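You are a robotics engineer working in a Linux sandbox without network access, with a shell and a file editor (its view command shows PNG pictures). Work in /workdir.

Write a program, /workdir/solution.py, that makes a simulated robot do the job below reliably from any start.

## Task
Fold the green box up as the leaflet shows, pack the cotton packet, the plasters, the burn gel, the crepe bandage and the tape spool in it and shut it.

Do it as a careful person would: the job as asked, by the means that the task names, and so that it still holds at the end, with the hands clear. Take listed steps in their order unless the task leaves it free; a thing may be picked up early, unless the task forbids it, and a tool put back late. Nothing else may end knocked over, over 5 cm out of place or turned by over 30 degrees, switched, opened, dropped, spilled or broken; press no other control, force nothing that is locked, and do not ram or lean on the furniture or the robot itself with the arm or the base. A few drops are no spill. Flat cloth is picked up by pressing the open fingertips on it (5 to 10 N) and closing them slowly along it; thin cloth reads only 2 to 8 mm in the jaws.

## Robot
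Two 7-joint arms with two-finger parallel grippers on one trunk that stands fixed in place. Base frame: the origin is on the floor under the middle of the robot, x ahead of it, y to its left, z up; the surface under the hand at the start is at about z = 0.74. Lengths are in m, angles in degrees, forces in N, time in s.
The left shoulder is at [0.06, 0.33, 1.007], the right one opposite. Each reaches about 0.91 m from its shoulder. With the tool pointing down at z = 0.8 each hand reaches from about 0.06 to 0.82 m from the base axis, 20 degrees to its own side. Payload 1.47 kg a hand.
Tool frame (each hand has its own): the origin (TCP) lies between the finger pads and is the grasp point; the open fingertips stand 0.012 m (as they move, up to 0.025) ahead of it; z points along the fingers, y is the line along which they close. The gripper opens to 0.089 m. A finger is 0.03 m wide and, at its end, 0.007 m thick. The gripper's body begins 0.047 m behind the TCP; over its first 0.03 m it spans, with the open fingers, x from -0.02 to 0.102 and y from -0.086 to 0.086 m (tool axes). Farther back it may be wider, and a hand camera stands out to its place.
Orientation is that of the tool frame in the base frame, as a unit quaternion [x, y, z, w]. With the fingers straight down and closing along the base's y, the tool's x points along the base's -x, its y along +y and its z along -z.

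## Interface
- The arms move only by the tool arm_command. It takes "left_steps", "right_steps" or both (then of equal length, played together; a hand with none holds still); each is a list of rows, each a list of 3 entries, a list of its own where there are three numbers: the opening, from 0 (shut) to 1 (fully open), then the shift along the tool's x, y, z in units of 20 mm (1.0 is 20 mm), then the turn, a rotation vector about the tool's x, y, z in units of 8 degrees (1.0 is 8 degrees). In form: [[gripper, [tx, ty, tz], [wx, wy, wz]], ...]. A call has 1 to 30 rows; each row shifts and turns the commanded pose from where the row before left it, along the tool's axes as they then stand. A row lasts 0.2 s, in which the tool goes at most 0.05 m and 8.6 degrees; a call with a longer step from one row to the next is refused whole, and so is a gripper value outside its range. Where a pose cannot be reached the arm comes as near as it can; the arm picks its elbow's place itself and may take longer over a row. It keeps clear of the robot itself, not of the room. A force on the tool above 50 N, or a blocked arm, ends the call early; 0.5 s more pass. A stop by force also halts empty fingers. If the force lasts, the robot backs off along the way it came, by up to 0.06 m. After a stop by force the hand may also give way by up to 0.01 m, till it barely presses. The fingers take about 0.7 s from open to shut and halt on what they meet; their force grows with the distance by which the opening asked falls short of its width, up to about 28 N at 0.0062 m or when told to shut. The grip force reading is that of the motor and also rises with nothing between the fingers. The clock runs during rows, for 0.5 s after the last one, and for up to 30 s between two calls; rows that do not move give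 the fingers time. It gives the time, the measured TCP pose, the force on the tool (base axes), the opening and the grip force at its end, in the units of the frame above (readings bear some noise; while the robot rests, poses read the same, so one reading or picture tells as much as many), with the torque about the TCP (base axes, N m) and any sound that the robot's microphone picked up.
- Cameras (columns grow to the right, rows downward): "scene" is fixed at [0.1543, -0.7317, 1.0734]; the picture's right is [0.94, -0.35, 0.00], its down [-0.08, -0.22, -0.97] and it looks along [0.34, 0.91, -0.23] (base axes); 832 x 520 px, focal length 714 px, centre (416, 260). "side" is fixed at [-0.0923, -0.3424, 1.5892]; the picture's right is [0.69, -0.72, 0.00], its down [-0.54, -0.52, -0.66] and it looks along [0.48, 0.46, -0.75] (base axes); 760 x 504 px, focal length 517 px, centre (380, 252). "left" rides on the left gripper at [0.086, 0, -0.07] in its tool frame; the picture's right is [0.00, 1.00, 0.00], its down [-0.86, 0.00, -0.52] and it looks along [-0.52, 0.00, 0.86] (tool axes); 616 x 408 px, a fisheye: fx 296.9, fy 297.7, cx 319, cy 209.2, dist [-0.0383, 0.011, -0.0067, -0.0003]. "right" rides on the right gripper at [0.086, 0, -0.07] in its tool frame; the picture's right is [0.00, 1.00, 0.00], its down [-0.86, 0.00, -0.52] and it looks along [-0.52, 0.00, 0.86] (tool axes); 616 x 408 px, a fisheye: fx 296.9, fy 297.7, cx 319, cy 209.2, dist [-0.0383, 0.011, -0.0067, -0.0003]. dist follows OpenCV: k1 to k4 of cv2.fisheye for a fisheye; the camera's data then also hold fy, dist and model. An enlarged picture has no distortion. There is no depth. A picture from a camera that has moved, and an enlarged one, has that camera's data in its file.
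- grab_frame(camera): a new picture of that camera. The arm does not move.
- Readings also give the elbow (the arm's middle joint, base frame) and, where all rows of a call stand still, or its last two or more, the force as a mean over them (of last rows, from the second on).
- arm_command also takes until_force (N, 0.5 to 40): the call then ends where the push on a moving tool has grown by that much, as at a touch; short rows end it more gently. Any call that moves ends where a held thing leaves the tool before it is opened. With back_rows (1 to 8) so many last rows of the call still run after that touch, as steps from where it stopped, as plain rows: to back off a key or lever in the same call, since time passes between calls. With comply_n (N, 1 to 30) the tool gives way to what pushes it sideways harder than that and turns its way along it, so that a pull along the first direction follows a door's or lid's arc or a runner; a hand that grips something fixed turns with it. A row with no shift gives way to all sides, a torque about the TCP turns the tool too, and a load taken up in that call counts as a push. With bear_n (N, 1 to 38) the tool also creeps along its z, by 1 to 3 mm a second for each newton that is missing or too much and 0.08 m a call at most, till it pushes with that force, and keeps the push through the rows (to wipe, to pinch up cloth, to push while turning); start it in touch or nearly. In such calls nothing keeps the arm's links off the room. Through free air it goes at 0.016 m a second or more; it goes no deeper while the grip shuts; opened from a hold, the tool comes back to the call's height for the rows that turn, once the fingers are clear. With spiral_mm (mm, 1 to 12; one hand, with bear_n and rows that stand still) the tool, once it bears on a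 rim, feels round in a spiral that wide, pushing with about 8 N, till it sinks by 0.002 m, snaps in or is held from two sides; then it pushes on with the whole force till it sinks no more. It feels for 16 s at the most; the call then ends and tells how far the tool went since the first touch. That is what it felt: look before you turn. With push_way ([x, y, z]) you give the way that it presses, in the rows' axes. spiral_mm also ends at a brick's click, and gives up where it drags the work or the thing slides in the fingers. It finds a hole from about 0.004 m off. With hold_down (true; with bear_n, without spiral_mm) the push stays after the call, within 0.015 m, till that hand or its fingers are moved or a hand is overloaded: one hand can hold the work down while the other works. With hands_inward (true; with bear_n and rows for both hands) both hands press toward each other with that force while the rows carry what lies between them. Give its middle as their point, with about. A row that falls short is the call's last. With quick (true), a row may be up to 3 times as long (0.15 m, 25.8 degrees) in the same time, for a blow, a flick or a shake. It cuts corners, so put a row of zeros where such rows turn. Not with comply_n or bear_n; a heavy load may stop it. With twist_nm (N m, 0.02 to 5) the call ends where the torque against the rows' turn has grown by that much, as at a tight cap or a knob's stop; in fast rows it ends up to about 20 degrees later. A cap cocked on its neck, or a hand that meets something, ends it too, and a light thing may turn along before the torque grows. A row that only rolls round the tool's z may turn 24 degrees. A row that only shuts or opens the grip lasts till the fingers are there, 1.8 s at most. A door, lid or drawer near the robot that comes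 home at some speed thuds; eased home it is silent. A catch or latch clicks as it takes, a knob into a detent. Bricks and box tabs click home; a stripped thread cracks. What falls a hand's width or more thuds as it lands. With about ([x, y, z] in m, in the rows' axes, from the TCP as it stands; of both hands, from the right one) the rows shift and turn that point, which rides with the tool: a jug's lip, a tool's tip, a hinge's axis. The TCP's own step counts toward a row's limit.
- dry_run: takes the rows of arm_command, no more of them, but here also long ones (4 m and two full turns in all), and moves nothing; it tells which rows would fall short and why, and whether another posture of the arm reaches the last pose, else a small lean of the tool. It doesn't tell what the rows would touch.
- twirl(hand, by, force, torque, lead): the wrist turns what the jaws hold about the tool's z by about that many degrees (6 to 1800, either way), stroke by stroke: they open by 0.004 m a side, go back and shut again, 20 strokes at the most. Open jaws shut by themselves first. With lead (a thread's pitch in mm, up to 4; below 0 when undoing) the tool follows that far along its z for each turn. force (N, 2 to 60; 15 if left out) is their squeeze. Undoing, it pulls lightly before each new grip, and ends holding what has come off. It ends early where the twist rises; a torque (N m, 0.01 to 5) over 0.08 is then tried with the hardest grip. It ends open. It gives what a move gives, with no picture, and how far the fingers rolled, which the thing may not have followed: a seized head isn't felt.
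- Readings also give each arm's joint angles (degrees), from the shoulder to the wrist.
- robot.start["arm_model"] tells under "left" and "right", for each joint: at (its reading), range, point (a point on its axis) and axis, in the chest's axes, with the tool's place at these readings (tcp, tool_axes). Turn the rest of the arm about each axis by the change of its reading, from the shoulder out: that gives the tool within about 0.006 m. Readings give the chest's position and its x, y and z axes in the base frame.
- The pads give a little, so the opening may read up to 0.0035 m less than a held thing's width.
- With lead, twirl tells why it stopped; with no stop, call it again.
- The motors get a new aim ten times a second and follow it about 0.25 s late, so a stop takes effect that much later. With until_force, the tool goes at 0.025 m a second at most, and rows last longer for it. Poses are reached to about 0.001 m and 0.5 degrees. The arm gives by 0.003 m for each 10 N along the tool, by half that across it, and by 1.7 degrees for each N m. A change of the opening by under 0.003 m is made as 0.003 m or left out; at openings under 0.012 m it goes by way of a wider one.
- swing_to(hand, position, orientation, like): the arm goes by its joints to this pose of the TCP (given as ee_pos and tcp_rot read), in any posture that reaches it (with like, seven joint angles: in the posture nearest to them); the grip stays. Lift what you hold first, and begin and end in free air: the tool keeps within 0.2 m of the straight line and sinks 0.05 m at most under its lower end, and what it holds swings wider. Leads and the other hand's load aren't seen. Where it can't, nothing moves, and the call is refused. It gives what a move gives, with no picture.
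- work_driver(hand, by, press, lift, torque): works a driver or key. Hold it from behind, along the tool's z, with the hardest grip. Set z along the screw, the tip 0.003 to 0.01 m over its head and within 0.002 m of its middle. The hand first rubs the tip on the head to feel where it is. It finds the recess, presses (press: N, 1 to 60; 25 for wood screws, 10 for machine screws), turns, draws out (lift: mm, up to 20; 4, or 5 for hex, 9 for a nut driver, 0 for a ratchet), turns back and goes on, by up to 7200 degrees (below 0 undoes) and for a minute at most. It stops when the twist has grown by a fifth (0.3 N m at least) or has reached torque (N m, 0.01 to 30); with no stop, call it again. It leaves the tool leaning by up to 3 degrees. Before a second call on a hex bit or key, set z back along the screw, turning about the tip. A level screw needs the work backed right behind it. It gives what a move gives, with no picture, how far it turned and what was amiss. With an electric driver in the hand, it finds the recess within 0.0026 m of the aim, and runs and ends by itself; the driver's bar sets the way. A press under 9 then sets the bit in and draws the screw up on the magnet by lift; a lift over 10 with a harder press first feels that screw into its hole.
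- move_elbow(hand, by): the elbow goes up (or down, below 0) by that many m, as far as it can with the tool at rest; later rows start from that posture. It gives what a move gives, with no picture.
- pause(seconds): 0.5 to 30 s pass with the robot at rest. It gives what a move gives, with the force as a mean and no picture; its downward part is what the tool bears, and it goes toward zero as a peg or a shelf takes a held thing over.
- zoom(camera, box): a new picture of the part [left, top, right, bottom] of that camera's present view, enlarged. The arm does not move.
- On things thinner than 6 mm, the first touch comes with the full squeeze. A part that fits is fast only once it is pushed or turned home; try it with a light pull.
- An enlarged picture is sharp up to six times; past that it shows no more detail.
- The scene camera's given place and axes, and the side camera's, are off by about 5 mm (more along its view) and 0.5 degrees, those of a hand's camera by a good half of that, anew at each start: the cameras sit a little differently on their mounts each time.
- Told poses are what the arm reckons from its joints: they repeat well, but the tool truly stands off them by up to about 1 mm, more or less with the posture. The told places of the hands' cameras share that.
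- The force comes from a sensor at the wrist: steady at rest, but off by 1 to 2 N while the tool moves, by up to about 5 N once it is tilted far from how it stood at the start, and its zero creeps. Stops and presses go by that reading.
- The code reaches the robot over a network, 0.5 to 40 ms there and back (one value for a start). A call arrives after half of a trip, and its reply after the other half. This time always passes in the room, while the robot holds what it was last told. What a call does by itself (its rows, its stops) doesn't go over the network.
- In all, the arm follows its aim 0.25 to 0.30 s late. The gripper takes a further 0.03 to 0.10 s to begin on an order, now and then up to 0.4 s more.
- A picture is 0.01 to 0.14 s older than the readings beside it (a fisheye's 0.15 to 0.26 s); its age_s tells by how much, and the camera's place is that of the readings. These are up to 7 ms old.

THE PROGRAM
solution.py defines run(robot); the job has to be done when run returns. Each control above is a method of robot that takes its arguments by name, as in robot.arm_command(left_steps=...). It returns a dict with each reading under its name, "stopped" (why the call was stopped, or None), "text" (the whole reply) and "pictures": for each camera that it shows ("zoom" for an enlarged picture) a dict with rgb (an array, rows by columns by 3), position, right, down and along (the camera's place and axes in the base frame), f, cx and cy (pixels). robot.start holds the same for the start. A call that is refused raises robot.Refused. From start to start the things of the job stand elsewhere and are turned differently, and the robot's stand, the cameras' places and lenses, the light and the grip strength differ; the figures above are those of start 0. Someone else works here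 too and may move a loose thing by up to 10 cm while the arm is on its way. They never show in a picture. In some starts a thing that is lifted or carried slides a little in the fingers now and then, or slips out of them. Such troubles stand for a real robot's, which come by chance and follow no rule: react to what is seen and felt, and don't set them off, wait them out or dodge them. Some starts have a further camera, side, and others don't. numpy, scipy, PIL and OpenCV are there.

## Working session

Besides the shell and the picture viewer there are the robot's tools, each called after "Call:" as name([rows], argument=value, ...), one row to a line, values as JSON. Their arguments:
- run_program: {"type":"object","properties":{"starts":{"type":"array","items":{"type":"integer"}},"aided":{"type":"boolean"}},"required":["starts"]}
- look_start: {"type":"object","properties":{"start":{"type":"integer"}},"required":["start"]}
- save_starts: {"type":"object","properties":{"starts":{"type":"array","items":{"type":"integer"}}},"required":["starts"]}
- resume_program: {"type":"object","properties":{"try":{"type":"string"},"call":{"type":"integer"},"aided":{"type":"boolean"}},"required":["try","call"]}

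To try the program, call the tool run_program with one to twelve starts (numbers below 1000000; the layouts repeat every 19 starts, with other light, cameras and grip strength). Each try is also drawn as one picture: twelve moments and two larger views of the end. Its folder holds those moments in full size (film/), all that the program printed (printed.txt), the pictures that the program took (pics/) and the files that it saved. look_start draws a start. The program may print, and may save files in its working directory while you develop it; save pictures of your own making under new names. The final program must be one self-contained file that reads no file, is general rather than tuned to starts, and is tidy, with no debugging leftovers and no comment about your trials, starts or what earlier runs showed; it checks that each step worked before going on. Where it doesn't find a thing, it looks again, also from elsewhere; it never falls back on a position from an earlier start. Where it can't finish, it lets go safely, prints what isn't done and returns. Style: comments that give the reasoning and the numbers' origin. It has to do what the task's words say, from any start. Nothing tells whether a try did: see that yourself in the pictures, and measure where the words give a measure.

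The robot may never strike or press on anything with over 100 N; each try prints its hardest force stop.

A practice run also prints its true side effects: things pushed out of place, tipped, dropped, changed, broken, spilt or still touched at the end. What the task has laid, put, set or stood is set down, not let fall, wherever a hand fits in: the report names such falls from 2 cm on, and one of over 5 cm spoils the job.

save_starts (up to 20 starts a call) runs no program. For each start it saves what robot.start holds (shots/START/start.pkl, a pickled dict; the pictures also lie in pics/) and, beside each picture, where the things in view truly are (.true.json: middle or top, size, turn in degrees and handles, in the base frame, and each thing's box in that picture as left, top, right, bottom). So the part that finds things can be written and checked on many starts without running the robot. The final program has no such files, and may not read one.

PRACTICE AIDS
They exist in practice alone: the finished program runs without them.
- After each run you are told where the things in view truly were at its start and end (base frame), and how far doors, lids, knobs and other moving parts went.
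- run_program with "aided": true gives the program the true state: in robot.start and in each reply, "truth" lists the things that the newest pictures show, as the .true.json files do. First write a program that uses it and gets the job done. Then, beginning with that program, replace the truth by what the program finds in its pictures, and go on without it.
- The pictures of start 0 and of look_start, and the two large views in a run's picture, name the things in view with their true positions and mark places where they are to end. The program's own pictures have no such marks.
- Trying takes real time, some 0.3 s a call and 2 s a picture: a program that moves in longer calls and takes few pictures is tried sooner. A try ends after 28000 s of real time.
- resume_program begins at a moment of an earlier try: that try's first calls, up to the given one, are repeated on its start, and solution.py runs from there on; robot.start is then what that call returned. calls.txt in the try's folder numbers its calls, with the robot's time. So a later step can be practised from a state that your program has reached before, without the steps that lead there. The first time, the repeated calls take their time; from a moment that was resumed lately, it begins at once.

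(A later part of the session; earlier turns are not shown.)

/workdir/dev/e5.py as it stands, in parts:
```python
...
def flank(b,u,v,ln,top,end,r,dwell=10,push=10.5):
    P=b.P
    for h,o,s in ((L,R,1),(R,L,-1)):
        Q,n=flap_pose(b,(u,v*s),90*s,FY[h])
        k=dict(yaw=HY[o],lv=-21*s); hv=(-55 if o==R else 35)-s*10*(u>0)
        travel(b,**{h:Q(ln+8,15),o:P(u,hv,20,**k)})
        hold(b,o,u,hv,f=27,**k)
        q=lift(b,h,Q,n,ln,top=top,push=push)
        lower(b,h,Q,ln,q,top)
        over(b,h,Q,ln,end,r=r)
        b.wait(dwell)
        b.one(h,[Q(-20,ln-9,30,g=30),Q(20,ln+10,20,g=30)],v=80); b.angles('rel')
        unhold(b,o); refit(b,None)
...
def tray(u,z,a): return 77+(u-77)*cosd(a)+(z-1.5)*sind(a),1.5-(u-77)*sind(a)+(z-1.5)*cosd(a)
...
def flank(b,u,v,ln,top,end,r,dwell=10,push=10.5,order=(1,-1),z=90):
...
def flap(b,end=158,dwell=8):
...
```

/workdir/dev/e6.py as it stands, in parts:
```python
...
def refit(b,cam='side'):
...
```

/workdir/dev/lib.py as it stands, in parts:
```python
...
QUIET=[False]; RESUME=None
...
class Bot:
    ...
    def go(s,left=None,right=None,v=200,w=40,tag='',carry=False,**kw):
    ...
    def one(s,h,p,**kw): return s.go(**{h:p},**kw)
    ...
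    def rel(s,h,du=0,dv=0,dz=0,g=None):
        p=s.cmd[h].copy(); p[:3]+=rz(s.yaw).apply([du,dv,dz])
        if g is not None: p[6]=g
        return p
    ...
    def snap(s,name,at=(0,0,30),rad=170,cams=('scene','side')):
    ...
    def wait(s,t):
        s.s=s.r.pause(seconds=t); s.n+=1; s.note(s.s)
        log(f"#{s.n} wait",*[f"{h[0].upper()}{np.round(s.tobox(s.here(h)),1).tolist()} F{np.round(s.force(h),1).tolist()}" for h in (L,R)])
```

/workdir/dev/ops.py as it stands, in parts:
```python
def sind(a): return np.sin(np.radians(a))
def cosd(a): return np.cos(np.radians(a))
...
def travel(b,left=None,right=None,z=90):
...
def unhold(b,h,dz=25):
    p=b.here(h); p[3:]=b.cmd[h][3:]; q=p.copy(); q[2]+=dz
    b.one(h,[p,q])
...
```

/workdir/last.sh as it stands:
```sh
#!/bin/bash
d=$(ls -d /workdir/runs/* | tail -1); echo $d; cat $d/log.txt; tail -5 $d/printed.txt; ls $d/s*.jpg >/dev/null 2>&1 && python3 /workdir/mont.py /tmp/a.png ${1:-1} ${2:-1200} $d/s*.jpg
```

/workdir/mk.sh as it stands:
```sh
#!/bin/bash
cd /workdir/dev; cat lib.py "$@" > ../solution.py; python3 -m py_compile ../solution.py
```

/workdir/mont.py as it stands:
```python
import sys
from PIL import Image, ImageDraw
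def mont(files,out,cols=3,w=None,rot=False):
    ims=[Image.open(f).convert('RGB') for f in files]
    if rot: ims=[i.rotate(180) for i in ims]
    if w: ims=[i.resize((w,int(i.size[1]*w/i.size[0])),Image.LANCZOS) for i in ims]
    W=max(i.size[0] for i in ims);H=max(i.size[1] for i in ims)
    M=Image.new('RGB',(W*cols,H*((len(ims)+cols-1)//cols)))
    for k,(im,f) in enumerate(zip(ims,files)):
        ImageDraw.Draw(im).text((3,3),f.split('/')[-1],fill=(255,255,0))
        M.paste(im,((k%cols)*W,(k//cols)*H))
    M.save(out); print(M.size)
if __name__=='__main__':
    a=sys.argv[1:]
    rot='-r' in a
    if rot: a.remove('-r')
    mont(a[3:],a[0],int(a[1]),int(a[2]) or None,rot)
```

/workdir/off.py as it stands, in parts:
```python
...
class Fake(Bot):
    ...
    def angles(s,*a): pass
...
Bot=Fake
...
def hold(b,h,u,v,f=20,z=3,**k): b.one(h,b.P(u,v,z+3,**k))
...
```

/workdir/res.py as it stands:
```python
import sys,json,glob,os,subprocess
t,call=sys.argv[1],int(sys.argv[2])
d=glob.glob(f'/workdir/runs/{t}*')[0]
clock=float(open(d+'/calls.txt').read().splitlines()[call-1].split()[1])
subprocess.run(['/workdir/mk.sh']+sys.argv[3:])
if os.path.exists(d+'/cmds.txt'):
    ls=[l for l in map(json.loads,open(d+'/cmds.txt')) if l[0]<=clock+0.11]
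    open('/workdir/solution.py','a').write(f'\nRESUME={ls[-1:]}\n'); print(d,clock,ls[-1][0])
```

Call:
resume_program(try="052_start0", call=141, aided=true)

```text
start 0: the program crashed; ended at 313 s after 33 calls; force stops 0; side effects: aid box lid is still touched; aid box right dust is still touched; picture: runs/053_start0/film.png
truly, at the start (base frame, m): green box middle [0.381, 0.213, 0.741], turned -107.0 degrees; cotton packet middle [0.455, -0.082, 0.761], turned -82.0 degrees; green box inside top [0.383, 0.213, 0.743], turned -107.0 degrees; plasters middle [0.373, -0.172, 0.759], turned -96.0 degrees; burn gel middle [0.265, -0.123, 0.76], turned -86.0 degrees; crepe bandage middle [0.455, -0.178, 0.761], turned -90.0 degrees; tape spool middle [0.358, -0.074, 0.758], turned -90.0 degrees; goods board middle [0.363, -0.124, 0.744], turned -90.0 degrees; green box back wall middle [0.48, 0.183, 0.741], turned to -0.0 degrees (shut 90.0, open 0.0); green box left side middle [0.418, 0.331, 0.741], turned to 0.0 degrees (shut 90.0, open 0.0); green box front wall middle [0.283, 0.244, 0.741], turned to -0.0 degrees (shut 90.0, open 0.0); green box right side middle [0.345, 0.095, 0.741], turned to 0.0 degrees (shut 90.0, open 0.0); green box left back ear middle [0.516, 0.3, 0.741], turned to 0.0 degrees (shut 90.0, open 0.0); green box right back ear middle [0.443, 0.065, 0.741], turned to 0.0 degrees (shut 90.0, open 0.0); green box wall top middle [0.254, 0.253, 0.741], turned to -0.0 degrees (shut 90.0, open 0.0); green box right lid wing middle [0.544, 0.045, 0.741], turned to 0.0 degrees (shut 90.0, open 0.0)
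truly, at the end (base frame, m): green box middle [0.284, 0.186, 0.792], turned -91.0 degrees; cotton packet middle [0.455, -0.082, 0.761], turned -82.0 degrees; green box inside top [0.287, 0.186, 0.792], turned -91.0 degrees; plasters middle [0.373, -0.172, 0.759], turned -96.0 degrees; burn gel middle [0.265, -0.123, 0.76], turned -86.0 degrees; crepe bandage middle [0.455, -0.178, 0.761], turned -90.0 degrees; tape spool middle [0.358, -0.074, 0.758], turned -90.0 degrees; green box left lid wing middle [0.471, 0.296, 0.742], turned to -0.0 degrees (shut 90.0, open 0.0); green box right lid wing middle [0.469, 0.104, 0.758], turned to 127.3 degrees (shut 90.0, open 0.0); green box lid middle [0.467, 0.183, 0.741], turned to 0.0 degrees (shut 90.0, open 0.0); green box lid flap middle [0.56, 0.182, 0.742], turned to 0.1 degrees (shut 90.0, open 0.0); green box back wall middle [0.369, 0.185, 0.742], turned to 41.0 degrees (shut 90.0, open 0.0); green box right back ear middle [0.356, 0.118, 0.763], turned to 89.0 degrees (shut 90.0, open 0.0); green box left back ear middle [0.358, 0.252, 0.763], turned to 88.5 degrees (shut 90.0, open 0.0); green box left side middle [0.303, 0.282, 0.812], turned to 91.3 degrees (shut 90.0, open 0.0); green box right side middle [0.3, 0.089, 0.812], turned to 90.6 degrees (shut 90.0, open 0.0)
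truly, parts that move: green box back wall turns from 90 (shut) to 0 (open) degrees: -0 at the start, -0.4 to 41.7 on the way, 41 at the end; green box left side turns from 90 (shut) to 0 (open) degrees: 0 at the start, 0 to 91.4 on the way, 91.3 at the end; green box front wall turns from 90 (shut) to 0 (open) degrees: -0 at the start, -0 to 90.6 on the way, 89.5 at the end; green box right side turns from 90 (shut) to 0 (open) degrees: 0 at the start, 0 to 91.4 on the way, 90.6 at the end; green box left back ear turns from 90 (shut) to 0 (open) degrees: 0 at the start, -34.9 to 164.8 on the way, 88.5 at the end; green box right back ear turns from 90 (shut) to 0 (open) degrees: 0 at the start, -31.4 to 166.7 on the way, 89 at the end; green box wall top turns from 90 (shut) to 0 (open) degrees: -0 at the start, -0 to 92.2 on the way, 92 at the end; green box right lid wing turns from 90 (shut) to 0 (open) degrees: 0 at the start, 0 to 158.8 on the way, 127.3 at the end
Traceback (most recent call last):
  File "solution.py", line 406, in run
    flank(b,215,91.7,46,48,158,36,push=9.5,order=(-1,1),z=180); b.snap('w',at=(120,0,60),rad=250); flap(b); b.snap('f',at=(120,0,60),rad=250)
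    ~~~~~^^^^^^^^^^^^^^^^^^^^^^^^^^^^^^^^^^^^^^^^^^^^^^^^^^^^^
  File "solution.py", line 334, in flank
    q=lift(b,h,Q,n,ln,top=top,push=push)
  File "solution.py", line 203, in lift
    raise Exception('slip')
Exception: slip
```

```bash
cd /workdir && ./last.sh 1 1200
```

```text
/workdir/runs/053_start0
lift 0 True 48 38 [-2.5,-9,4.1]
   ==  box [20,0,52] 0.0 42 BW=42 FW=90? IW=87? LBE=89 LFE=90? LS=91 RBE=89 RLW=45 RS=91 WT=92?
   ==  box [20,0,52] 0.0 42 RLW=19
   ==  box [20,0,52] 0.0 42 RLW=158
   == rel box [20,0,52] 0.0 42 BW=42 FW=90? IW=87? LBE=88 LFE=90? LS=91 RBE=89 RLW=95 RS=91 WT=92?
frame [267.4,196.4,740] -1.8
hold right 17 [215.6,-42.7,3.8] [-0.7,8.2,20]
CLEARANCE lift 12 r30.0 12
lift 0 False 12 30 [0.4,0.4,-0.5]
   ==  box [17,-10,52] 0.8 41 BW=41 RLW=127
   ==  box [17,-10,52] 0.8 41 
CLEARANCE lift 12 r30.4 12
lift 1 False 12 30 [0.2,0.4,-0.3]
   ==  box [17,-10,52] 0.8 41 
   ==  box [17,-10,52] 0.8 41 
CLEARANCE lift 12 r30.0 12
lift 2 False 12 30 [0.5,0.4,-0.4]
   ==  box [17,-10,52] 0.8 41 
   ==  box [17,-10,52] 0.8 41 
CLEARANCE lift 12 r30.0 12
lift 3 False 12 30 [0.1,0.5,-0.2]
   ==  box [17,-10,52] 0.8 41 
   ==  box [17,-10,52] 0.8 41 
  File "solution.py", line 334, in flank
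    q=lift(b,h,Q,n,ln,top=top,push=push)
  File "solution.py", line 203, in lift
    raise Exception('slip')
Exception: slip
```

```bash
cd /workdir && cat > dev/r.py <<'E'
def run(robot):
    b=Bot(robot); b.o=np.array([267,196.2,740]); b.yaw=-2; QUIET[0]=True
    unhold(b,L)
    flank(b,215,91.7,46,48,158,36,push=9.5,order=(1,),z=170);flank(b,215,91.7,46,48,158,36,push=9.5,order=(-1,)); flap(b); b.snap('f',at=(120,0,60),rad=250)
E
python3 res.py 052 141 ops.py e5.py e6.py r.py; python3 off.py 267 196 -2
```

```text
/workdir/runs/052_start0 258.7 258.7
flap:346>lift:31 cl 10 L 487 516 R 541
flap:347>lower:214 cl 11 L 488 515 R 541
```

Call:
resume_program(try="052_start0", call=141, aided=true)

```text
start 0: the program crashed; ended at 285 s after 21 calls; force stops 0; side effects: aid box right dust is still touched; picture: runs/054_start0/film.png
truly, at the start (base frame, m): green box middle [0.381, 0.213, 0.741], turned -107.0 degrees; cotton packet middle [0.455, -0.082, 0.761], turned -82.0 degrees; green box inside top [0.383, 0.213, 0.743], turned -107.0 degrees; plasters middle [0.373, -0.172, 0.759], turned -96.0 degrees; burn gel middle [0.265, -0.123, 0.76], turned -86.0 degrees; crepe bandage middle [0.455, -0.178, 0.761], turned -90.0 degrees; tape spool middle [0.358, -0.074, 0.758], turned -90.0 degrees; goods board middle [0.363, -0.124, 0.744], turned -90.0 degrees; green box back wall middle [0.48, 0.183, 0.741], turned to -0.0 degrees (shut 90.0, open 0.0); green box left side middle [0.418, 0.331, 0.741], turned to 0.0 degrees (shut 90.0, open 0.0); green box front wall middle [0.283, 0.244, 0.741], turned to -0.0 degrees (shut 90.0, open 0.0); green box right side middle [0.345, 0.095, 0.741], turned to 0.0 degrees (shut 90.0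, open 0.0); green box left back ear middle [0.516, 0.3, 0.741], turned to 0.0 degrees (shut 90.0, open 0.0); green box right back ear middle [0.443, 0.065, 0.741], turned to 0.0 degrees (shut 90.0, open 0.0); green box wall top middle [0.254, 0.253, 0.741], turned to -0.0 degrees (shut 90.0, open 0.0); green box right lid wing middle [0.544, 0.045, 0.741], turned to 0.0 degrees (shut 90.0, open 0.0)
truly, at the end (base frame, m): green box middle [0.322, 0.195, 0.79], turned -78.0 degrees; cotton packet middle [0.455, -0.082, 0.761], turned -82.0 degrees; green box inside top [0.325, 0.195, 0.79], turned -78.0 degrees; plasters middle [0.373, -0.172, 0.759], turned -96.0 degrees; burn gel middle [0.265, -0.123, 0.76], turned -86.0 degrees; crepe bandage middle [0.455, -0.178, 0.761], turned -90.0 degrees; tape spool middle [0.358, -0.074, 0.758], turned -90.0 degrees; green box right lid wing middle [0.529, 0.124, 0.741], turned to 0.0 degrees (shut 90.0, open 0.0); green box left lid wing middle [0.482, 0.344, 0.742], turned to 0.0 degrees (shut 90.0, open 0.0); green box lid middle [0.502, 0.234, 0.741], turned to 0.1 degrees (shut 90.0, open 0.0); green box right back ear middle [0.409, 0.145, 0.764], turned to 89.0 degrees (shut 90.0, open 0.0); green box left back ear middle [0.381, 0.276, 0.763], turned to 88.5 degrees (shut 90.0, open 0.0); green box back wall middle [0.407, 0.213, 0.741], turned to 39.1 degrees (shut 90.0, open 0.0); green box lid flap middle [0.594, 0.253, 0.742], turned to 0.1 degrees (shut 90.0, open 0.0); green box right side middle [0.359, 0.104, 0.811], turned to 90.6 degrees (shut 90.0, open 0.0); green box left side middle [0.319, 0.292, 0.811], turned to 91.3 degrees (shut 90.0, open 0.0)
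truly, parts that move: green box back wall turns from 90 (shut) to 0 (open) degrees: -0 at the start, -0 to 41.7 on the way, 39.1 at the end; green box left side turns from 90 (shut) to 0 (open) degrees: 0 at the start, 0 to 91.4 on the way, 91.3 at the end; green box front wall turns from 90 (shut) to 0 (open) degrees: -0 at the start, -0 to 89.5 on the way, 89.5 at the end; green box right side turns from 90 (shut) to 0 (open) degrees: 0 at the start, 0 to 90.6 on the way, 90.6 at the end; green box left back ear turns from 90 (shut) to 0 (open) degrees: 0 at the start, 0 to 88.6 on the way, 88.5 at the end; green box right back ear turns from 90 (shut) to 0 (open) degrees: 0 at the start, 0 to 89 on the way, 89 at the end; green box wall top turns from 90 (shut) to 0 (open) degrees: -0 at the start, -0 to -0 on the way, -0 at the end; green box right lid wing turns from 90 (shut) to 0 (open) degrees: 0 at the start, 0 to 0.2 on the way, 0 at the end
Traceback (most recent call last):
  File "solution.py", line 407, in run
    flank(b,215,91.7,46,48,158,36,push=9.5,order=(1,),z=170);flank(b,215,91.7,46,48,158,36,push=9.5,order=(-1,)); flap(b); b.snap('f',at=(120,0,60),rad=250)
    ~~~~~^^^^^^^^^^^^^^^^^^^^^^^^^^^^^^^^^^^^^^^^^^^^^^^^^^^
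  File "solution.py", line 334, in flank
    q=lift(b,h,Q,n,ln,top=top,push=push)
  File "solution.py", line 203, in lift
    raise Exception('slip')
Exception: slip
```

```bash
cd /workdir && ./last.sh 1 1200
```

```text
/workdir/runs/054_start0
hold right 5 [217,-63.7,2.9] [-1.4,-1.3,25.5]
lift 0 False 12 31 [0.1,0.3,-0.4]
   ==  box [55,1,50] 14.0 39 BW=39 FW=90? IW=87? LBE=88 LS=91 RBE=89 RFE=90? RS=91
   ==  box [55,1,50] 14.0 39 
lift 1 False 12 31 [0.4,0.4,-0.1]
   ==  box [55,1,50] 14.0 39 
   ==  box [55,1,50] 14.0 39 
lift 2 False 12 30 [0.3,0.4,0.1]
   ==  box [55,1,50] 14.0 39 
   ==  box [55,1,50] 14.0 39 
lift 3 False 12 31 [0.7,0.5,-0.3]
   ==  box [55,1,50] 14.0 39 
   ==  box [55,1,50] 14.0 39 
  File "solution.py", line 334, in flank
    q=lift(b,h,Q,n,ln,top=top,push=push)
  File "solution.py", line 203, in lift
    raise Exception('slip')
Exception: slip
```

```bash
cd /workdir && ls runs/054_start0/film; head -4 runs/054_start0/cmds.txt; python3 mont.py /tmp/a.png 3 520 $(ls runs/054_start0/film/* | head -6)
```

```text
00_256s.png
01_256s.png
02_269s.png
03_269s.png
04_269s.png
05_269s.png
06_284s.png
07_284s.png
08_284s.png
09_284s.png
10_285s.png
11_285s.png
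[258.7, [476.17, 235.21, 735.41, 268.22, -20.99, 0.65, 0.0], [241.37, 152.05, 902.09, -1.71, 12.87, -4.39, 89.0], [27.9, 16.2, -22.8, 135.5, 48.4, 37.5, 52.8], [-9.0, 22.1, 82.0, 125.1, -33.7, 42.2, -84.9]]
[259.8, [482.51, 234.74, 772.41, 268.22, -20.99, 0.65, 0.0], [241.37, 152.05, 902.09, -1.71, 12.87, -4.39, 89.0], [28.8, 12.8, -24.4, 135.3, 42.7, 40.6, 58.2], [-9.0, 22.2, 81.9, 125.1, -33.7, 42.3, -84.9]]
[263.9, [485.4, 289.9, 757.33, 178.0, -3.0, 0.1, 89.0], [479.6, 123.74, 760.0, -2.0, 20.99, -0.73, 0.0], [28.1, 14.9, -22.6, 137.5, 17.6, 29.9, -11.0], [-5.7, 52.8, 54.4, 106.1, -46.8, 31.8, -108.5]]
[265.3, [485.4, 289.9, 757.33, 178.0, -3.0, 0.1, 89.0], [479.6, 123.74, 734.9, -2.0, 20.99, -0.73, 0.0], [28.1, 14.8, -22.6, 137.5, 17.6, 29.9, -11.0], [-4.5, 54.2, 52.4, 105.6, -48.2, 30.0, -108.0]]
(1560, 650)
```

View /tmp/a.png

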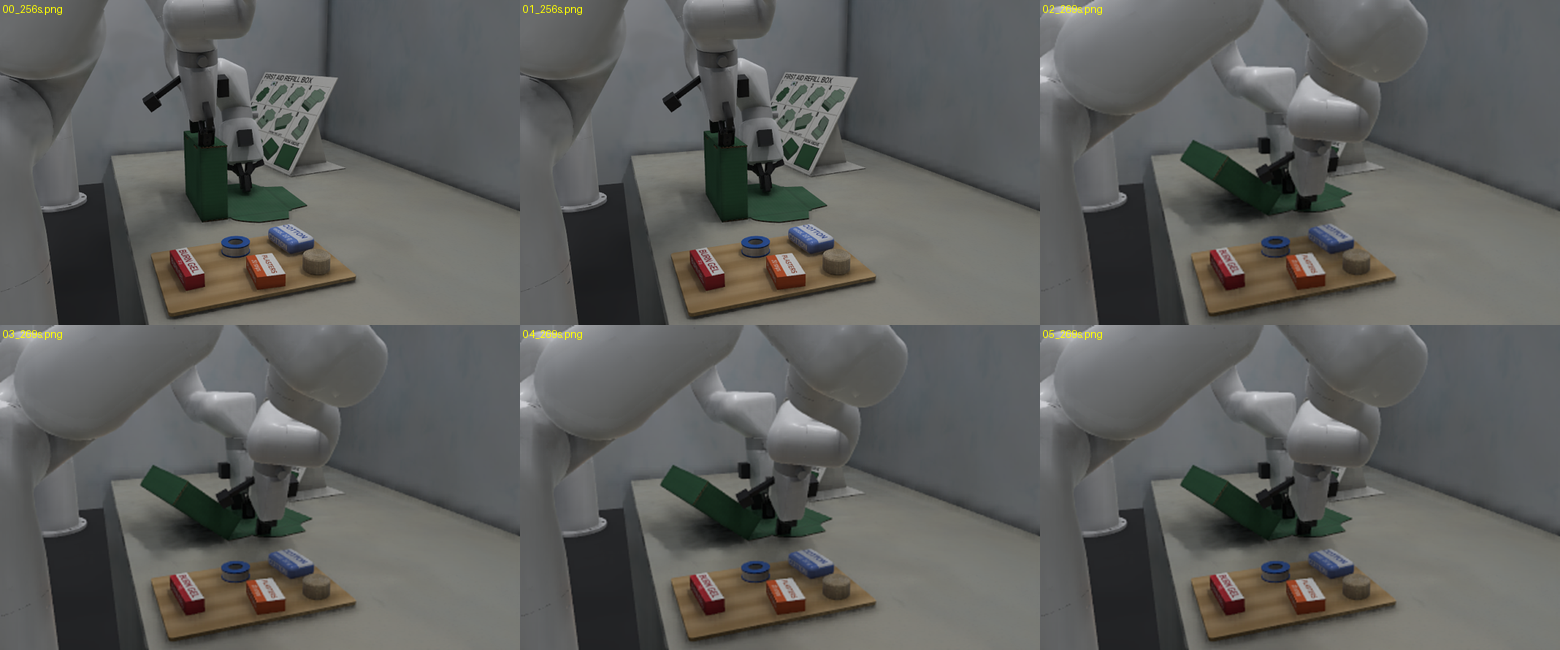

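```bash
cd /workdir && sed -i 's/z=170/z=205/' dev/r.py && python3 res.py 052 141 ops.py e5.py e6.py r.py
```

```text
/workdir/runs/052_start0 258.7 258.7
```

Call:
resume_program(try="052_start0", call=141, aided=true)

```text
start 0: the program crashed; ended at 286 s after 22 calls; force stops 0; side effects: aid box right dust is still touched; picture: runs/055_start0/film.png
truly, at the start (base frame, m): green box middle [0.381, 0.213, 0.741], turned -107.0 degrees; cotton packet middle [0.455, -0.082, 0.761], turned -82.0 degrees; green box inside top [0.383, 0.213, 0.743], turned -107.0 degrees; plasters middle [0.373, -0.172, 0.759], turned -96.0 degrees; burn gel middle [0.265, -0.123, 0.76], turned -86.0 degrees; crepe bandage middle [0.455, -0.178, 0.761], turned -90.0 degrees; tape spool middle [0.358, -0.074, 0.758], turned -90.0 degrees; goods board middle [0.363, -0.124, 0.744], turned -90.0 degrees; green box back wall middle [0.48, 0.183, 0.741], turned to -0.0 degrees (shut 90.0, open 0.0); green box left side middle [0.418, 0.331, 0.741], turned to 0.0 degrees (shut 90.0, open 0.0); green box front wall middle [0.283, 0.244, 0.741], turned to -0.0 degrees (shut 90.0, open 0.0); green box right side middle [0.345, 0.095, 0.741], turned to 0.0 degrees (shut 90.0, open 0.0); green box left back ear middle [0.516, 0.3, 0.741], turned to 0.0 degrees (shut 90.0, open 0.0); green box right back ear middle [0.443, 0.065, 0.741], turned to 0.0 degrees (shut 90.0, open 0.0); green box wall top middle [0.254, 0.253, 0.741], turned to -0.0 degrees (shut 90.0, open 0.0); green box right lid wing middle [0.544, 0.045, 0.741], turned to 0.0 degrees (shut 90.0, open 0.0)
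truly, at the end (base frame, m): green box middle [0.323, 0.195, 0.79], turned -78.0 degrees; cotton packet middle [0.455, -0.082, 0.761], turned -82.0 degrees; green box inside top [0.325, 0.196, 0.79], turned -78.0 degrees; plasters middle [0.373, -0.172, 0.759], turned -96.0 degrees; burn gel middle [0.265, -0.123, 0.76], turned -86.0 degrees; crepe bandage middle [0.455, -0.178, 0.761], turned -90.0 degrees; tape spool middle [0.358, -0.074, 0.758], turned -90.0 degrees; green box right lid wing middle [0.529, 0.125, 0.741], turned to 0.0 degrees (shut 90.0, open 0.0); green box left lid wing middle [0.482, 0.344, 0.742], turned to 0.0 degrees (shut 90.0, open 0.0); green box lid middle [0.503, 0.234, 0.741], turned to 0.1 degrees (shut 90.0, open 0.0); green box right back ear middle [0.409, 0.145, 0.764], turned to 89.0 degrees (shut 90.0, open 0.0); green box left back ear middle [0.381, 0.276, 0.763], turned to 88.5 degrees (shut 90.0, open 0.0); green box back wall middle [0.407, 0.213, 0.741], turned to 39.1 degrees (shut 90.0, open 0.0); green box lid flap middle [0.594, 0.253, 0.742], turned to 0.1 degrees (shut 90.0, open 0.0); green box right side middle [0.359, 0.105, 0.811], turned to 90.6 degrees (shut 90.0, open 0.0); green box left side middle [0.319, 0.292, 0.811], turned to 91.3 degrees (shut 90.0, open 0.0)
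truly, parts that move: green box back wall turns from 90 (shut) to 0 (open) degrees: -0 at the start, -0 to 41.7 on the way, 39.1 at the end; green box left side turns from 90 (shut) to 0 (open) degrees: 0 at the start, 0 to 91.4 on the way, 91.3 at the end; green box front wall turns from 90 (shut) to 0 (open) degrees: -0 at the start, -0 to 89.5 on the way, 89.5 at the end; green box right side turns from 90 (shut) to 0 (open) degrees: 0 at the start, 0 to 90.6 on the way, 90.6 at the end; green box left back ear turns from 90 (shut) to 0 (open) degrees: 0 at the start, 0 to 88.6 on the way, 88.5 at the end; green box right back ear turns from 90 (shut) to 0 (open) degrees: 0 at the start, 0 to 89 on the way, 89 at the end; green box wall top turns from 90 (shut) to 0 (open) degrees: -0 at the start, -0 to -0 on the way, -0 at the end; green box right lid wing turns from 90 (shut) to 0 (open) degrees: 0 at the start, 0 to 0.2 on the way, 0 at the end
Traceback (most recent call last):
  File "solution.py", line 407, in run
    flank(b,215,91.7,46,48,158,36,push=9.5,order=(1,),z=205);flank(b,215,91.7,46,48,158,36,push=9.5,order=(-1,)); flap(b); b.snap('f',at=(120,0,60),rad=250)
    ~~~~~^^^^^^^^^^^^^^^^^^^^^^^^^^^^^^^^^^^^^^^^^^^^^^^^^^^
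  File "solution.py", line 334, in flank
    q=lift(b,h,Q,n,ln,top=top,push=push)
  File "solution.py", line 203, in lift
    raise Exception('slip')
Exception: slip
```

```bash
cd /workdir && ./last.sh 1 1200; tail -4 runs/055*/calls.txt; tail -1 runs/055*/cmds.txt
```

```text
/workdir/runs/055_start0
hold right 6 [217.1,-63.5,2.8] [-1.7,-2.2,27]
lift 0 False 12 31 [0,0.3,-0.6]
   ==  box [56,1,50] 14.0 39 BW=39 FW=90? IW=87? LBE=88 LS=91 RBE=89 RFE=90? RS=91
   ==  box [56,1,50] 14.0 39 
lift 1 False 12 31 [0.1,0.4,-0.2]
   ==  box [56,1,50] 14.0 39 
   ==  box [56,1,50] 14.0 39 
lift 2 False 12 30 [0.2,0.3,0.1]
   ==  box [56,1,50] 14.0 39 
   ==  box [56,1,50] 14.0 39 
lift 3 False 12 31 [0,0.2,-0.3]
   ==  box [56,1,50] 14.0 39 
   ==  box [56,1,50] 14.0 39 
  File "solution.py", line 334, in flank
    q=lift(b,h,Q,n,ln,top=top,push=push)
  File "solution.py", line 203, in lift
    raise Exception('slip')
Exception: slip
160 283.2 s arm_command
161 283.9 s arm_command
162 284.7 s arm_command
163 286.0 s arm_command
[286.0, [485.4, 289.9, 750.33, 178.0, -3.0, 0.1, 89.0], [476.85, 117.74, 724.45, -2.0, 20.99, -0.73, 0.0], [26.0, 15.8, -20.5, 137.5, 17.8, 28.7, -11.3], [-5.6, 55.0, 53.2, 106.2, -50.1, 28.9, -107.3]]
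```

```bash
cd /workdir && cat > dev/r.py <<'E'
def run(robot):
    b=Bot(robot); b.o=np.array([267,196.2,740]); b.yaw=-2; P=b.P
    unhold(b,L); b.angles(); b.wait(1); b.snap('a',at=(120,0,60),rad=250,cams=('scene',))
    b.go(b.rel(L,dz=170),b.rel(R,dz=45)); b.snap('b',at=(120,0,60),rad=250,cams=('scene',))
E
python3 res.py 052 141 ops.py e5.py e6.py r.py
```

```text
/workdir/runs/052_start0 258.7 258.7
```

Call:
resume_program(try="052_start0", call=141, aided=true)

```text
start 0: the program ran to its end; ended at 263 s after 6 calls; force stops 0; side effects: none; picture: runs/056_start0/film.png
truly, at the start (base frame, m): green box middle [0.381, 0.213, 0.741], turned -107.0 degrees; cotton packet middle [0.455, -0.082, 0.761], turned -82.0 degrees; green box inside top [0.383, 0.213, 0.743], turned -107.0 degrees; plasters middle [0.373, -0.172, 0.759], turned -96.0 degrees; burn gel middle [0.265, -0.123, 0.76], turned -86.0 degrees; crepe bandage middle [0.455, -0.178, 0.761], turned -90.0 degrees; tape spool middle [0.358, -0.074, 0.758], turned -90.0 degrees; goods board middle [0.363, -0.124, 0.744], turned -90.0 degrees; green box back wall middle [0.48, 0.183, 0.741], turned to -0.0 degrees (shut 90.0, open 0.0); green box left side middle [0.418, 0.331, 0.741], turned to 0.0 degrees (shut 90.0, open 0.0); green box front wall middle [0.283, 0.244, 0.741], turned to -0.0 degrees (shut 90.0, open 0.0); green box right side middle [0.345, 0.095, 0.741], turned to 0.0 degrees (shut 90.0, open 0.0); green box left back ear middle [0.516, 0.3, 0.741], turned to 0.0 degrees (shut 90.0, open 0.0); green box right back ear middle [0.443, 0.065, 0.741], turned to 0.0 degrees (shut 90.0, open 0.0); green box wall top middle [0.254, 0.253, 0.741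], turned to -0.0 degrees (shut 90.0, open 0.0); green box right lid wing middle [0.544, 0.045, 0.741], turned to 0.0 degrees (shut 90.0, open 0.0)
truly, at the end (base frame, m): green box middle [0.287, 0.196, 0.792], turned -92.0 degrees; cotton packet middle [0.455, -0.082, 0.761], turned -82.0 degrees; green box inside top [0.289, 0.196, 0.792], turned -92.0 degrees; plasters middle [0.373, -0.172, 0.759], turned -96.0 degrees; burn gel middle [0.265, -0.123, 0.76], turned -86.0 degrees; crepe bandage middle [0.455, -0.178, 0.761], turned -90.0 degrees; tape spool middle [0.358, -0.074, 0.758], turned -90.0 degrees; green box wall top middle [0.267, 0.196, 0.881], turned to 92.0 degrees (shut 90.0, open 0.0); green box right front ear middle [0.247, 0.13, 0.861], turned to 89.6 degrees (shut 90.0, open 0.0); green box front wall middle [0.247, 0.197, 0.863], turned to 89.5 degrees (shut 90.0, open 0.0); green box inner wall middle [0.252, 0.197, 0.859], turned to 87.3 degrees (shut 90.0, open 0.0); green box right side middle [0.301, 0.099, 0.812], turned to 90.6 degrees (shut 90.0, open 0.0); green box left side middle [0.307, 0.291, 0.812], turned to 91.4 degrees (shut 90.0, open 0.0); green box right back ear middle [0.357, 0.127, 0.763], turned to 89.0 degrees (shut 90.0, open 0.0); green box lid middle [0.468, 0.19, 0.741], turned to -0.0 degrees (shut 90.0, open 0.0); green box left lid wing middle [0.475, 0.302, 0.742], turned to 0.1 degrees (shut 90.0, open 0.0)
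truly, parts that move: green box back wall turns from 90 (shut) to 0 (open) degrees: -0 at the start, -0 to 41.7 on the way, 41.7 at the end; green box left side turns from 90 (shut) to 0 (open) degrees: 0 at the start, 0 to 91.4 on the way, 91.4 at the end; green box front wall turns from 90 (shut) to 0 (open) degrees: -0 at the start, -0 to 89.5 on the way, 89.5 at the end; green box right side turns from 90 (shut) to 0 (open) degrees: 0 at the start, 0 to 90.6 on the way, 90.6 at the end; green box left back ear turns from 90 (shut) to 0 (open) degrees: 0 at the start, 0 to 88.6 on the way, 88.6 at the end; green box right back ear turns from 90 (shut) to 0 (open) degrees: 0 at the start, 0 to 89 on the way, 89 at the end; green box wall top turns from 90 (shut) to 0 (open) degrees: -0 at the start, -0 to 92 on the way, 92 at the end; green box right lid wing turns from 90 (shut) to 0 (open) degrees: 0 at the start, 0 to 0 on the way, 0 at the end
```

```bash
cd /workdir && ./last.sh 2 600
```

```text
/workdir/runs/056_start0
#1  t=259.8 L[212.8,45.9,30.9] F[0.2,0.1,-0.2] g0.0/21.6 err[-1.3,-0.1,-1.5,0.4]  
   ==  box [20,0,52] 0.0 42 BW=42 FW=90 IW=87 LBE=89 RFE=90 RS=91
#2 wait L[212.9,46.1,30.9] F[0.1,0.1,-0.2] R[-23.1,-44.4,158.8] F[-0.2,0.2,-0.9]
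   == a box [20,0,52] 0.0 42 BW=42? FW=90 IW=87 LBE=89 RFE=90 RS=91 WT=92
#5  t=263.0 L[213.3,45.9,200.9] F[0.1,-0.3,-1] g0.0/22.1 err[-0.8,-0.1,-1.5,0.3] R[-23,-44.1,204.1] F[0.5,0.3,-1.1] g88.8/0.1 err[1.1,0.9,-3,0.3]  
   == b box [20,0,52] 0.0 42 BW=42? FW=90 IW=87 LBE=89? LS=91 RBE=89 RFE=90 RS=91 WT=92
(1200, 375)
```

View /tmp/a.png

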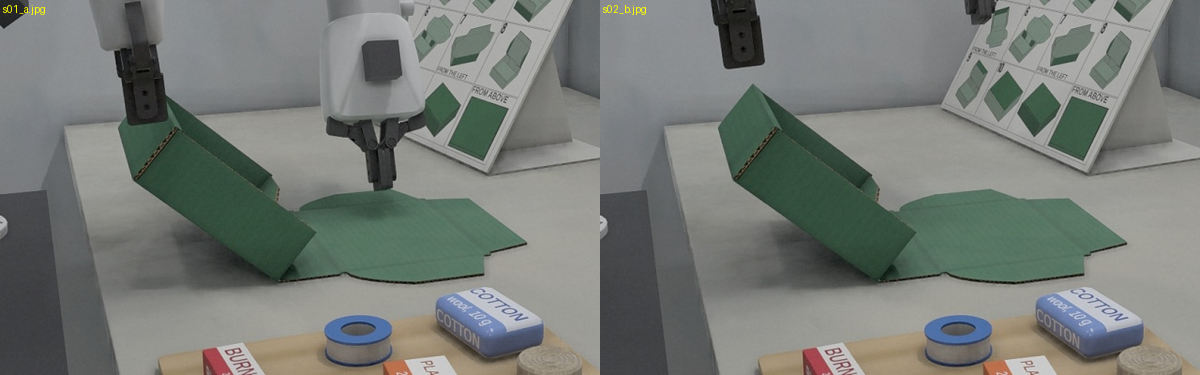

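```bash
cd /workdir && sed -i 's/^            travel(b,\*\*{h:Q(ln+8,15),o:P(u,hv,20,\*\*k)})/            travel(b,**{h:Q(ln+8,15),o:P(u,hv,20,**k)},z=z)/' dev/e5.py && cat > dev/r.py <<'E'
def run(robot):
    b=Bot(robot); b.o=np.array([267,196.2,740]); b.yaw=-2; QUIET[0]=True
    unhold(b,L)
    flank(b,215,91.7,46,48,158,36,push=9.5,order=(1,),z=195);flank(b,215,91.7,46,48,158,36,push=9.5,order=(-1,)); flap(b); b.snap('f',at=(120,0,60),rad=250)
E
python3 res.py 052 141 ops.py e5.py e6.py r.py; grep -c "z=z" solution.py
```

```text
/workdir/runs/052_start0 258.7 258.7
2
```

Call:
resume_program(try="052_start0", call=141, aided=true)

```text
start 0: the program ran to its end; ended at 355 s after 53 calls; force stops 0; side effects: none; picture: runs/057_start0/film.png
truly, at the start (base frame, m): green box middle [0.381, 0.213, 0.741], turned -107.0 degrees; cotton packet middle [0.455, -0.082, 0.761], turned -82.0 degrees; green box inside top [0.383, 0.213, 0.743], turned -107.0 degrees; plasters middle [0.373, -0.172, 0.759], turned -96.0 degrees; burn gel middle [0.265, -0.123, 0.76], turned -86.0 degrees; crepe bandage middle [0.455, -0.178, 0.761], turned -90.0 degrees; tape spool middle [0.358, -0.074, 0.758], turned -90.0 degrees; goods board middle [0.363, -0.124, 0.744], turned -90.0 degrees; green box back wall middle [0.48, 0.183, 0.741], turned to -0.0 degrees (shut 90.0, open 0.0); green box left side middle [0.418, 0.331, 0.741], turned to 0.0 degrees (shut 90.0, open 0.0); green box front wall middle [0.283, 0.244, 0.741], turned to -0.0 degrees (shut 90.0, open 0.0); green box right side middle [0.345, 0.095, 0.741], turned to 0.0 degrees (shut 90.0, open 0.0); green box left back ear middle [0.516, 0.3, 0.741], turned to 0.0 degrees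 (shut 90.0, open 0.0); green box right back ear middle [0.443, 0.065, 0.741], turned to 0.0 degrees (shut 90.0, open 0.0); green box wall top middle [0.254, 0.253, 0.741], turned to -0.0 degrees (shut 90.0, open 0.0); green box right lid wing middle [0.544, 0.045, 0.741], turned to 0.0 degrees (shut 90.0, open 0.0)
truly, at the end (base frame, m): green box middle [0.286, 0.196, 0.792], turned -92.0 degrees; cotton packet middle [0.455, -0.082, 0.761], turned -82.0 degrees; green box inside top [0.288, 0.196, 0.792], turned -92.0 degrees; plasters middle [0.373, -0.172, 0.759], turned -96.0 degrees; burn gel middle [0.265, -0.123, 0.76], turned -86.0 degrees; crepe bandage middle [0.455, -0.178, 0.761], turned -90.0 degrees; tape spool middle [0.358, -0.074, 0.758], turned -90.0 degrees; green box right lid wing middle [0.469, 0.102, 0.762], turned to 98.4 degrees (shut 90.0, open 0.0); green box lid middle [0.468, 0.191, 0.741], turned to -0.0 degrees (shut 90.0, open 0.0); green box lid flap middle [0.537, 0.189, 0.764], turned to 95.9 degrees (shut 90.0, open 0.0); green box right back ear middle [0.357, 0.127, 0.763], turned to 89.0 degrees (shut 90.0, open 0.0); green box back wall middle [0.37, 0.194, 0.741], turned to 41.1 degrees (shut 90.0, open 0.0); green box left lid wing middle [0.474, 0.281, 0.762], turned to 97.2 degrees (shut 90.0, open 0.0); green box left back ear middle [0.361, 0.261, 0.763], turned to 88.5 degrees (shut 90.0, open 0.0); green box right side middle [0.301, 0.1, 0.812], turned to 90.5 degrees (shut 90.0, open 0.0); green box left side middle [0.306, 0.292, 0.812], turned to 91.3 degrees (shut 90.0, open 0.0)
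truly, parts that move: green box back wall turns from 90 (shut) to 0 (open) degrees: -0 at the start, -0 to 41.7 on the way, 41.1 at the end; green box left side turns from 90 (shut) to 0 (open) degrees: 0 at the start, 0 to 91.4 on the way, 91.3 at the end; green box front wall turns from 90 (shut) to 0 (open) degrees: -0 at the start, -0 to 89.5 on the way, 89.5 at the end; green box right side turns from 90 (shut) to 0 (open) degrees: 0 at the start, 0 to 90.6 on the way, 90.5 at the end; green box left back ear turns from 90 (shut) to 0 (open) degrees: 0 at the start, 0 to 88.6 on the way, 88.5 at the end; green box right back ear turns from 90 (shut) to 0 (open) degrees: 0 at the start, 0 to 89 on the way, 89 at the end; green box wall top turns from 90 (shut) to 0 (open) degrees: -0 at the start, -0 to -0 on the way, -0 at the end; green box right lid wing turns from 90 (shut) to 0 (open) degrees: 0 at the start, 0 to 164.5 on the way, 98.4 at the end
```

```bash
cd /workdir && ./last.sh 1 1200; tail -4 runs/057*/calls.txt; tail -1 runs/057*/cmds.txt
```

```text
/workdir/runs/057_start0
hold right 6 [216.9,-63.4,2.8] [-1.3,-2.3,27.2]
lift 0 True 48 40 [-0.7,10.8,4.3]
   ==  box [20,0,52] 0.0 42 BW=42 FW=90? IW=87? LBE=88 LLW=44 LS=91 RBE=89 RFE=90? RS=91
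   ==  box [20,0,52] 0.0 42 LLW=16
   ==  box [20,0,52] 0.0 41 LLW=161
   == rel box [20,0,52] 0.0 41 BW=41 FW=90? IW=87? LBE=88 LLW=97 LS=91 RBE=89 RFE=90? RS=91
frame [267.6,196.8,740] -1.6
hold left 22 [214.3,45,7.4] [2.2,-0.3,22.6]
lift 0 True 48 40 [-1.4,-9.5,4.4]
   ==  box [19,0,52] -0.4 41 RLW=45
   ==  box [19,0,52] -0.4 41 RLW=17
   ==  box [19,1,52] -0.4 41 RLW=164
   == rel box [19,1,52] -0.4 41 BW=41 FW=90? IW=87? LBE=88 LLW=97 LS=91 RBE=89 RFE=90? RLW=98 RS=91
frame [267.6,197.4,740] -1.8
hold right 38 [196.2,-36.8,7.2] [-0.3,-0.6,25.9]
lift 0 True 48 37 [8.8,0.7,2.8]
   ==  box [18,-1,52] -0.2 41 LF=44
   ==  box [18,-1,52] -0.2 41 LF=16
   ==  box [18,-1,52] -0.2 41 LF=160
   == rel box [18,-1,52] -0.2 41 BW=41 FW=90? IW=87? LBE=88 LLW=97 LS=91 LF=96 RBE=89 RFE=90? RLW=98 RS=90
frame [267.3,196.8,740] -1.6
   == f box [19,0,52] -0.4 41 BW=41 FW=90? IW=87? LBE=88 LLW=97 LS=91 LF=96 RBE=89 RFE=90? RLW=98 RS=90
(1200, 386)
191 354.4 s grab_frame
192 354.5 s zoom
193 354.6 s grab_frame
194 354.6 s zoom
[354.4, [547.35, 226.64, 803.13, 268.2, 0.63, 19.99, 30.0], [462.29, 154.58, 772.23, 58.2, 19.83, -5.63, 0.0], [24.5, 33.2, -17.1, 94.9, 11.8, 73.8, 91.5], [-5.6, 58.0, 62.2, 104.3, -65.6, 38.9, -152.7]]
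```

View /tmp/a.png

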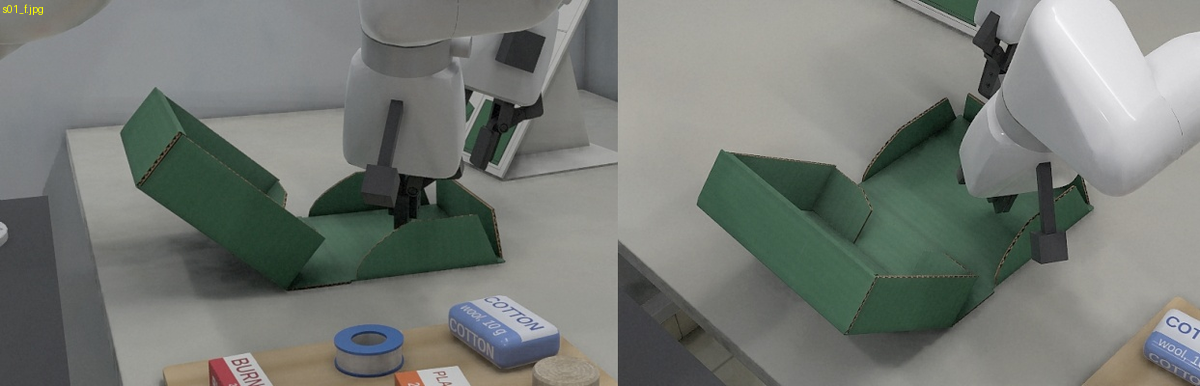

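```bash
cd /workdir && cat >> dev/e6.py <<'E'
def tray_down(b,x,y,yaw,a0=41):
    P=b.P
    def G(a,g=0,z=32):
        u,z=tray(0,z,a); return P(u,-96,z,lu=a-15,g=g)
    travel(b,P(200,150,200,yaw=270,g=30),G(a0,34,80),z=150)
    b.one(R,G(a0,34),v=80); b.one(R,G(a0)); b.angles()
    b.o=np.array([x,y,740.]); b.yaw=yaw
    b.one(R,G(a0),v=80,w=15,carry=True); b.angles()
    b.one(R,[G(a) for a in np.linspace(a0,0,5)[1:]],v=60,w=20,carry=True); b.angles()
    b.one(R,b.rel(R,g=34)); b.one(R,G(0,34,80)); refit(b); b.angles('down')
def lidpt(psi,s,o=0,bw=None):
    bw=min(psi,np.interp(psi,[41,105],[41,90])) if bw is None else bw
    return np.array([77+52.2*cosd(bw)+s*cosd(psi)+o*sind(psi),1.5+52.2*sind(bw)+s*sind(psi)-o*cosd(psi)])
def close(b):
    P=b.P; V=30
    def K(psi,l=0,g=89,back=0):
        if psi<90: u,z=lidpt(psi,143.6)+[2+back,-30]
        else: u,z=lidpt(psi,113.6,1.5)
        return P(u,V,z,yaw=270,lu=-l,g=g,at=(0,g/2,0))
    k=dict(lu=-5,lv=-25)
    travel(b,K(41,back=15),P(-87,-65,75,**k),z=190)
    hold(b,R,-87,-65,z=58,f=20,**k)
    for p in (60,80,100,120,135,150):
        b.one(L,[K(q) for q in (p-15,p-7,p)],v=60); b.angles()
    b.snap('c',at=(0,0,60),rad=170,cams=('scene',L))
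E
cat > dev/r.py <<'E'
def run(robot):
    b=Bot(robot); b.o=np.array([267.3,196.8,740]); b.yaw=-1.8
    tray_down(b,400,165,-3); close(b)
E
python3 res.py 057 190 ops.py e5.py e6.py r.py; python3 off.py 267 196 -2
```

```text
/workdir/runs/057_start0 354.4 354.4
```

Call:
resume_program(try="057_start0", call=190, aided=true)

```text
start 0: the program ran to its end; ended at 384 s after 20 calls; force stops 0; side effects: aid box front is still touched; aid box roll is still touched; aid box lid is still touched; picture: runs/058_start0/film.png
truly, at the start (base frame, m): green box middle [0.381, 0.213, 0.741], turned -107.0 degrees; cotton packet middle [0.455, -0.082, 0.761], turned -82.0 degrees; green box inside top [0.383, 0.213, 0.743], turned -107.0 degrees; plasters middle [0.373, -0.172, 0.759], turned -96.0 degrees; burn gel middle [0.265, -0.123, 0.76], turned -86.0 degrees; crepe bandage middle [0.455, -0.178, 0.761], turned -90.0 degrees; tape spool middle [0.358, -0.074, 0.758], turned -90.0 degrees; goods board middle [0.363, -0.124, 0.744], turned -90.0 degrees; green box back wall middle [0.48, 0.183, 0.741], turned to -0.0 degrees (shut 90.0, open 0.0); green box left side middle [0.418, 0.331, 0.741], turned to 0.0 degrees (shut 90.0, open 0.0); green box front wall middle [0.283, 0.244, 0.741], turned to -0.0 degrees (shut 90.0, open 0.0); green box right side middle [0.345, 0.095, 0.741], turned to 0.0 degrees (shut 90.0, open 0.0); green box left back ear middle [0.516, 0.3, 0.741], turned to 0.0 degrees (shut 90.0, open 0.0); green box right back ear middle [0.443, 0.065, 0.741], turned to 0.0 degrees (shut 90.0, open 0.0); green box wall top middle [0.254, 0.253, 0.741], turned to -0.0 degrees (shut 90.0, open 0.0); green box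 right lid wing middle [0.544, 0.045, 0.741], turned to 0.0 degrees (shut 90.0, open 0.0)
truly, at the end (base frame, m): green box middle [0.4, 0.168, 0.742], turned -93.0 degrees; cotton packet middle [0.455, -0.082, 0.761], turned -82.0 degrees; green box inside top [0.401, 0.168, 0.743], turned -93.0 degrees; plasters middle [0.373, -0.172, 0.759], turned -96.0 degrees; burn gel middle [0.265, -0.123, 0.76], turned -86.0 degrees; crepe bandage middle [0.455, -0.178, 0.761], turned -90.0 degrees; tape spool middle [0.358, -0.074, 0.758], turned -90.0 degrees; green box lid flap middle [0.342, 0.171, 0.845], turned to 94.2 degrees (shut 90.0, open 0.0); green box right front ear middle [0.323, 0.105, 0.768], turned to 89.8 degrees (shut 90.0, open 0.0); green box wall top middle [0.327, 0.172, 0.794], turned to 91.9 degrees (shut 90.0, open 0.0); green box front wall middle [0.323, 0.172, 0.768], turned to 90.3 degrees (shut 90.0, open 0.0); green box lid middle [0.413, 0.167, 0.83], turned to 60.0 degrees (shut 90.0, open 0.0); green box right lid wing middle [0.396, 0.079, 0.814], turned to 98.2 degrees (shut 90.0, open 0.0); green box inner wall middle [0.33, 0.172, 0.768], turned to 87.3 degrees (shut 90.0, open 0.0); green box right side middle [0.394, 0.072, 0.768], turned to 90.5 degrees (shut 90.0, open 0.0); green box left lid wing middle [0.406, 0.257, 0.814], turned to 97.1 degrees (shut 90.0, open 0.0)
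truly, parts that move: green box back wall turns from 90 (shut) to 0 (open) degrees: -0 at the start, -0 to 41.7 on the way, 39 at the end; green box left side turns from 90 (shut) to 0 (open) degrees: 0 at the start, 0 to 91.4 on the way, 91.3 at the end; green box front wall turns from 90 (shut) to 0 (open) degrees: -0 at the start, -0 to 90.5 on the way, 90.3 at the end; green box right side turns from 90 (shut) to 0 (open) degrees: 0 at the start, 0 to 90.6 on the way, 90.5 at the end; green box left back ear turns from 90 (shut) to 0 (open) degrees: 0 at the start, 0 to 88.6 on the way, 88.5 at the end; green box right back ear turns from 90 (shut) to 0 (open) degrees: 0 at the start, 0 to 89 on the way, 89 at the end; green box wall top turns from 90 (shut) to 0 (open) degrees: -0 at the start, -0 to 91.9 on the way, 91.9 at the end; green box right lid wing turns from 90 (shut) to 0 (open) degrees: 0 at the start, 0 to 164.5 on the way, 98.2 at the end
```

```bash
cd /workdir && ./last.sh 1 1200
```

```text
/workdir/runs/058_start0
#2  t=359.1 R[39.7,-94.7,71.7] F[0.2,0.3,1] g34.5/0.1 err[0.8,1.3,-3.3,0.3]  
#3  t=360.2 R[39.8,-94.8,71.8] F[0,0.4,1.5] g2.7/25.0 err[0.9,1.2,-3.3,0.3]  
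   ==  box [20,2,52] -0.2 41 BW=41 FW=90 IW=87 LBE=88 LLW=97? LS=91 LF=96? RBE=89 RFE=90 RLW=98 RS=90
#4  t=362.6 R[39.1,-94.5,72.1] F[-0.1,0.4,1] g2.7/24.7 err[0.2,1.5,-2.9,0.5]  
   ==  box [19,2,52] 0.0 41 
#5  t=365.6 R[0.2,-94.6,29.7] F[0,0.8,0.4] g2.7/24.2 err[0.2,1.4,-2.3,0.2]  
   ==  box [-1,2,2] 0.0 0 BW=39
#6  t=366.5 R[1.5,-94.8,28.6] F[0.2,0.4,-0.9] g33.9/0.1 err[1.5,1.2,-3.4,0.2]  
#7  t=367.5 R[0.9,-95.6,76.5] F[0.2,0.2,-0.8] g33.9/0.0 err[0.9,0.4,-3.5,0.2]  
frame [398.7,166.5,740] -3.4
   == down box [0,0,1] 0.4 0 BW=39 FW=90 IW=87 LBE=88? LLW=97 LS=91? LF=96? RBE=89 RFE=90 RLW=98 RS=90 WT=92
hold right 11 [-84.4,-62.6,54.7] [-1.3,-2.4,18.2]
#12  t=374.7 L[135.8,28.7,135.9] F[1.1,-0.3,-0.2] g88.8/0.3 err[0,-1.3,-3,0.2]  
   ==  box [1,2,1] 0.4 0 FW=90 LID=1 LF=94
#13  t=376.7 L[76.6,29,159.9] F[0.7,-0.1,0] g88.8/0.3 err[0.1,-1,-2.3,0.2]  
   ==  box [1,2,2] 0.4 0 LID=4
#14  t=378.7 L[18.5,28.5,163.7] F[1.3,-0.1,-0.4] g88.8/0.2 err[0.7,-1.5,-2,0.2]  
   ==  box [1,2,2] 0.4 0 LID=8
#15  t=380.4 L[-22.2,28.9,150.8] F[1.6,0.3,0.1] g88.8/1.0 err[0.8,-1.1,-2,0.2]  
   ==  box [1,2,2] 0.4 0 LID=29
#16  t=382.0 L[-46.2,28.8,133.2] F[1.7,-0.3,0.3] g88.8/0.5 err[0.6,-1.2,-1.8,0.2]  
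   ==  box [1,2,2] 0.4 0 LID=45
#17  t=383.5 L[-64.5,28.8,110.4] F[1.4,0.2,0.6] g88.8/0.7 err[0.6,-1.2,-1.4,0.2]  
   ==  box [1,2,2] 0.4 0 LID=60
   == c box [1,2,2] 0.4 0 BW=39? FW=90 IW=87 LBE=88? LLW=97 LS=91? LID=60 LF=94 RBE=89? RFE=90 RLW=98 RS=90 WT=92
(1200, 386)
```

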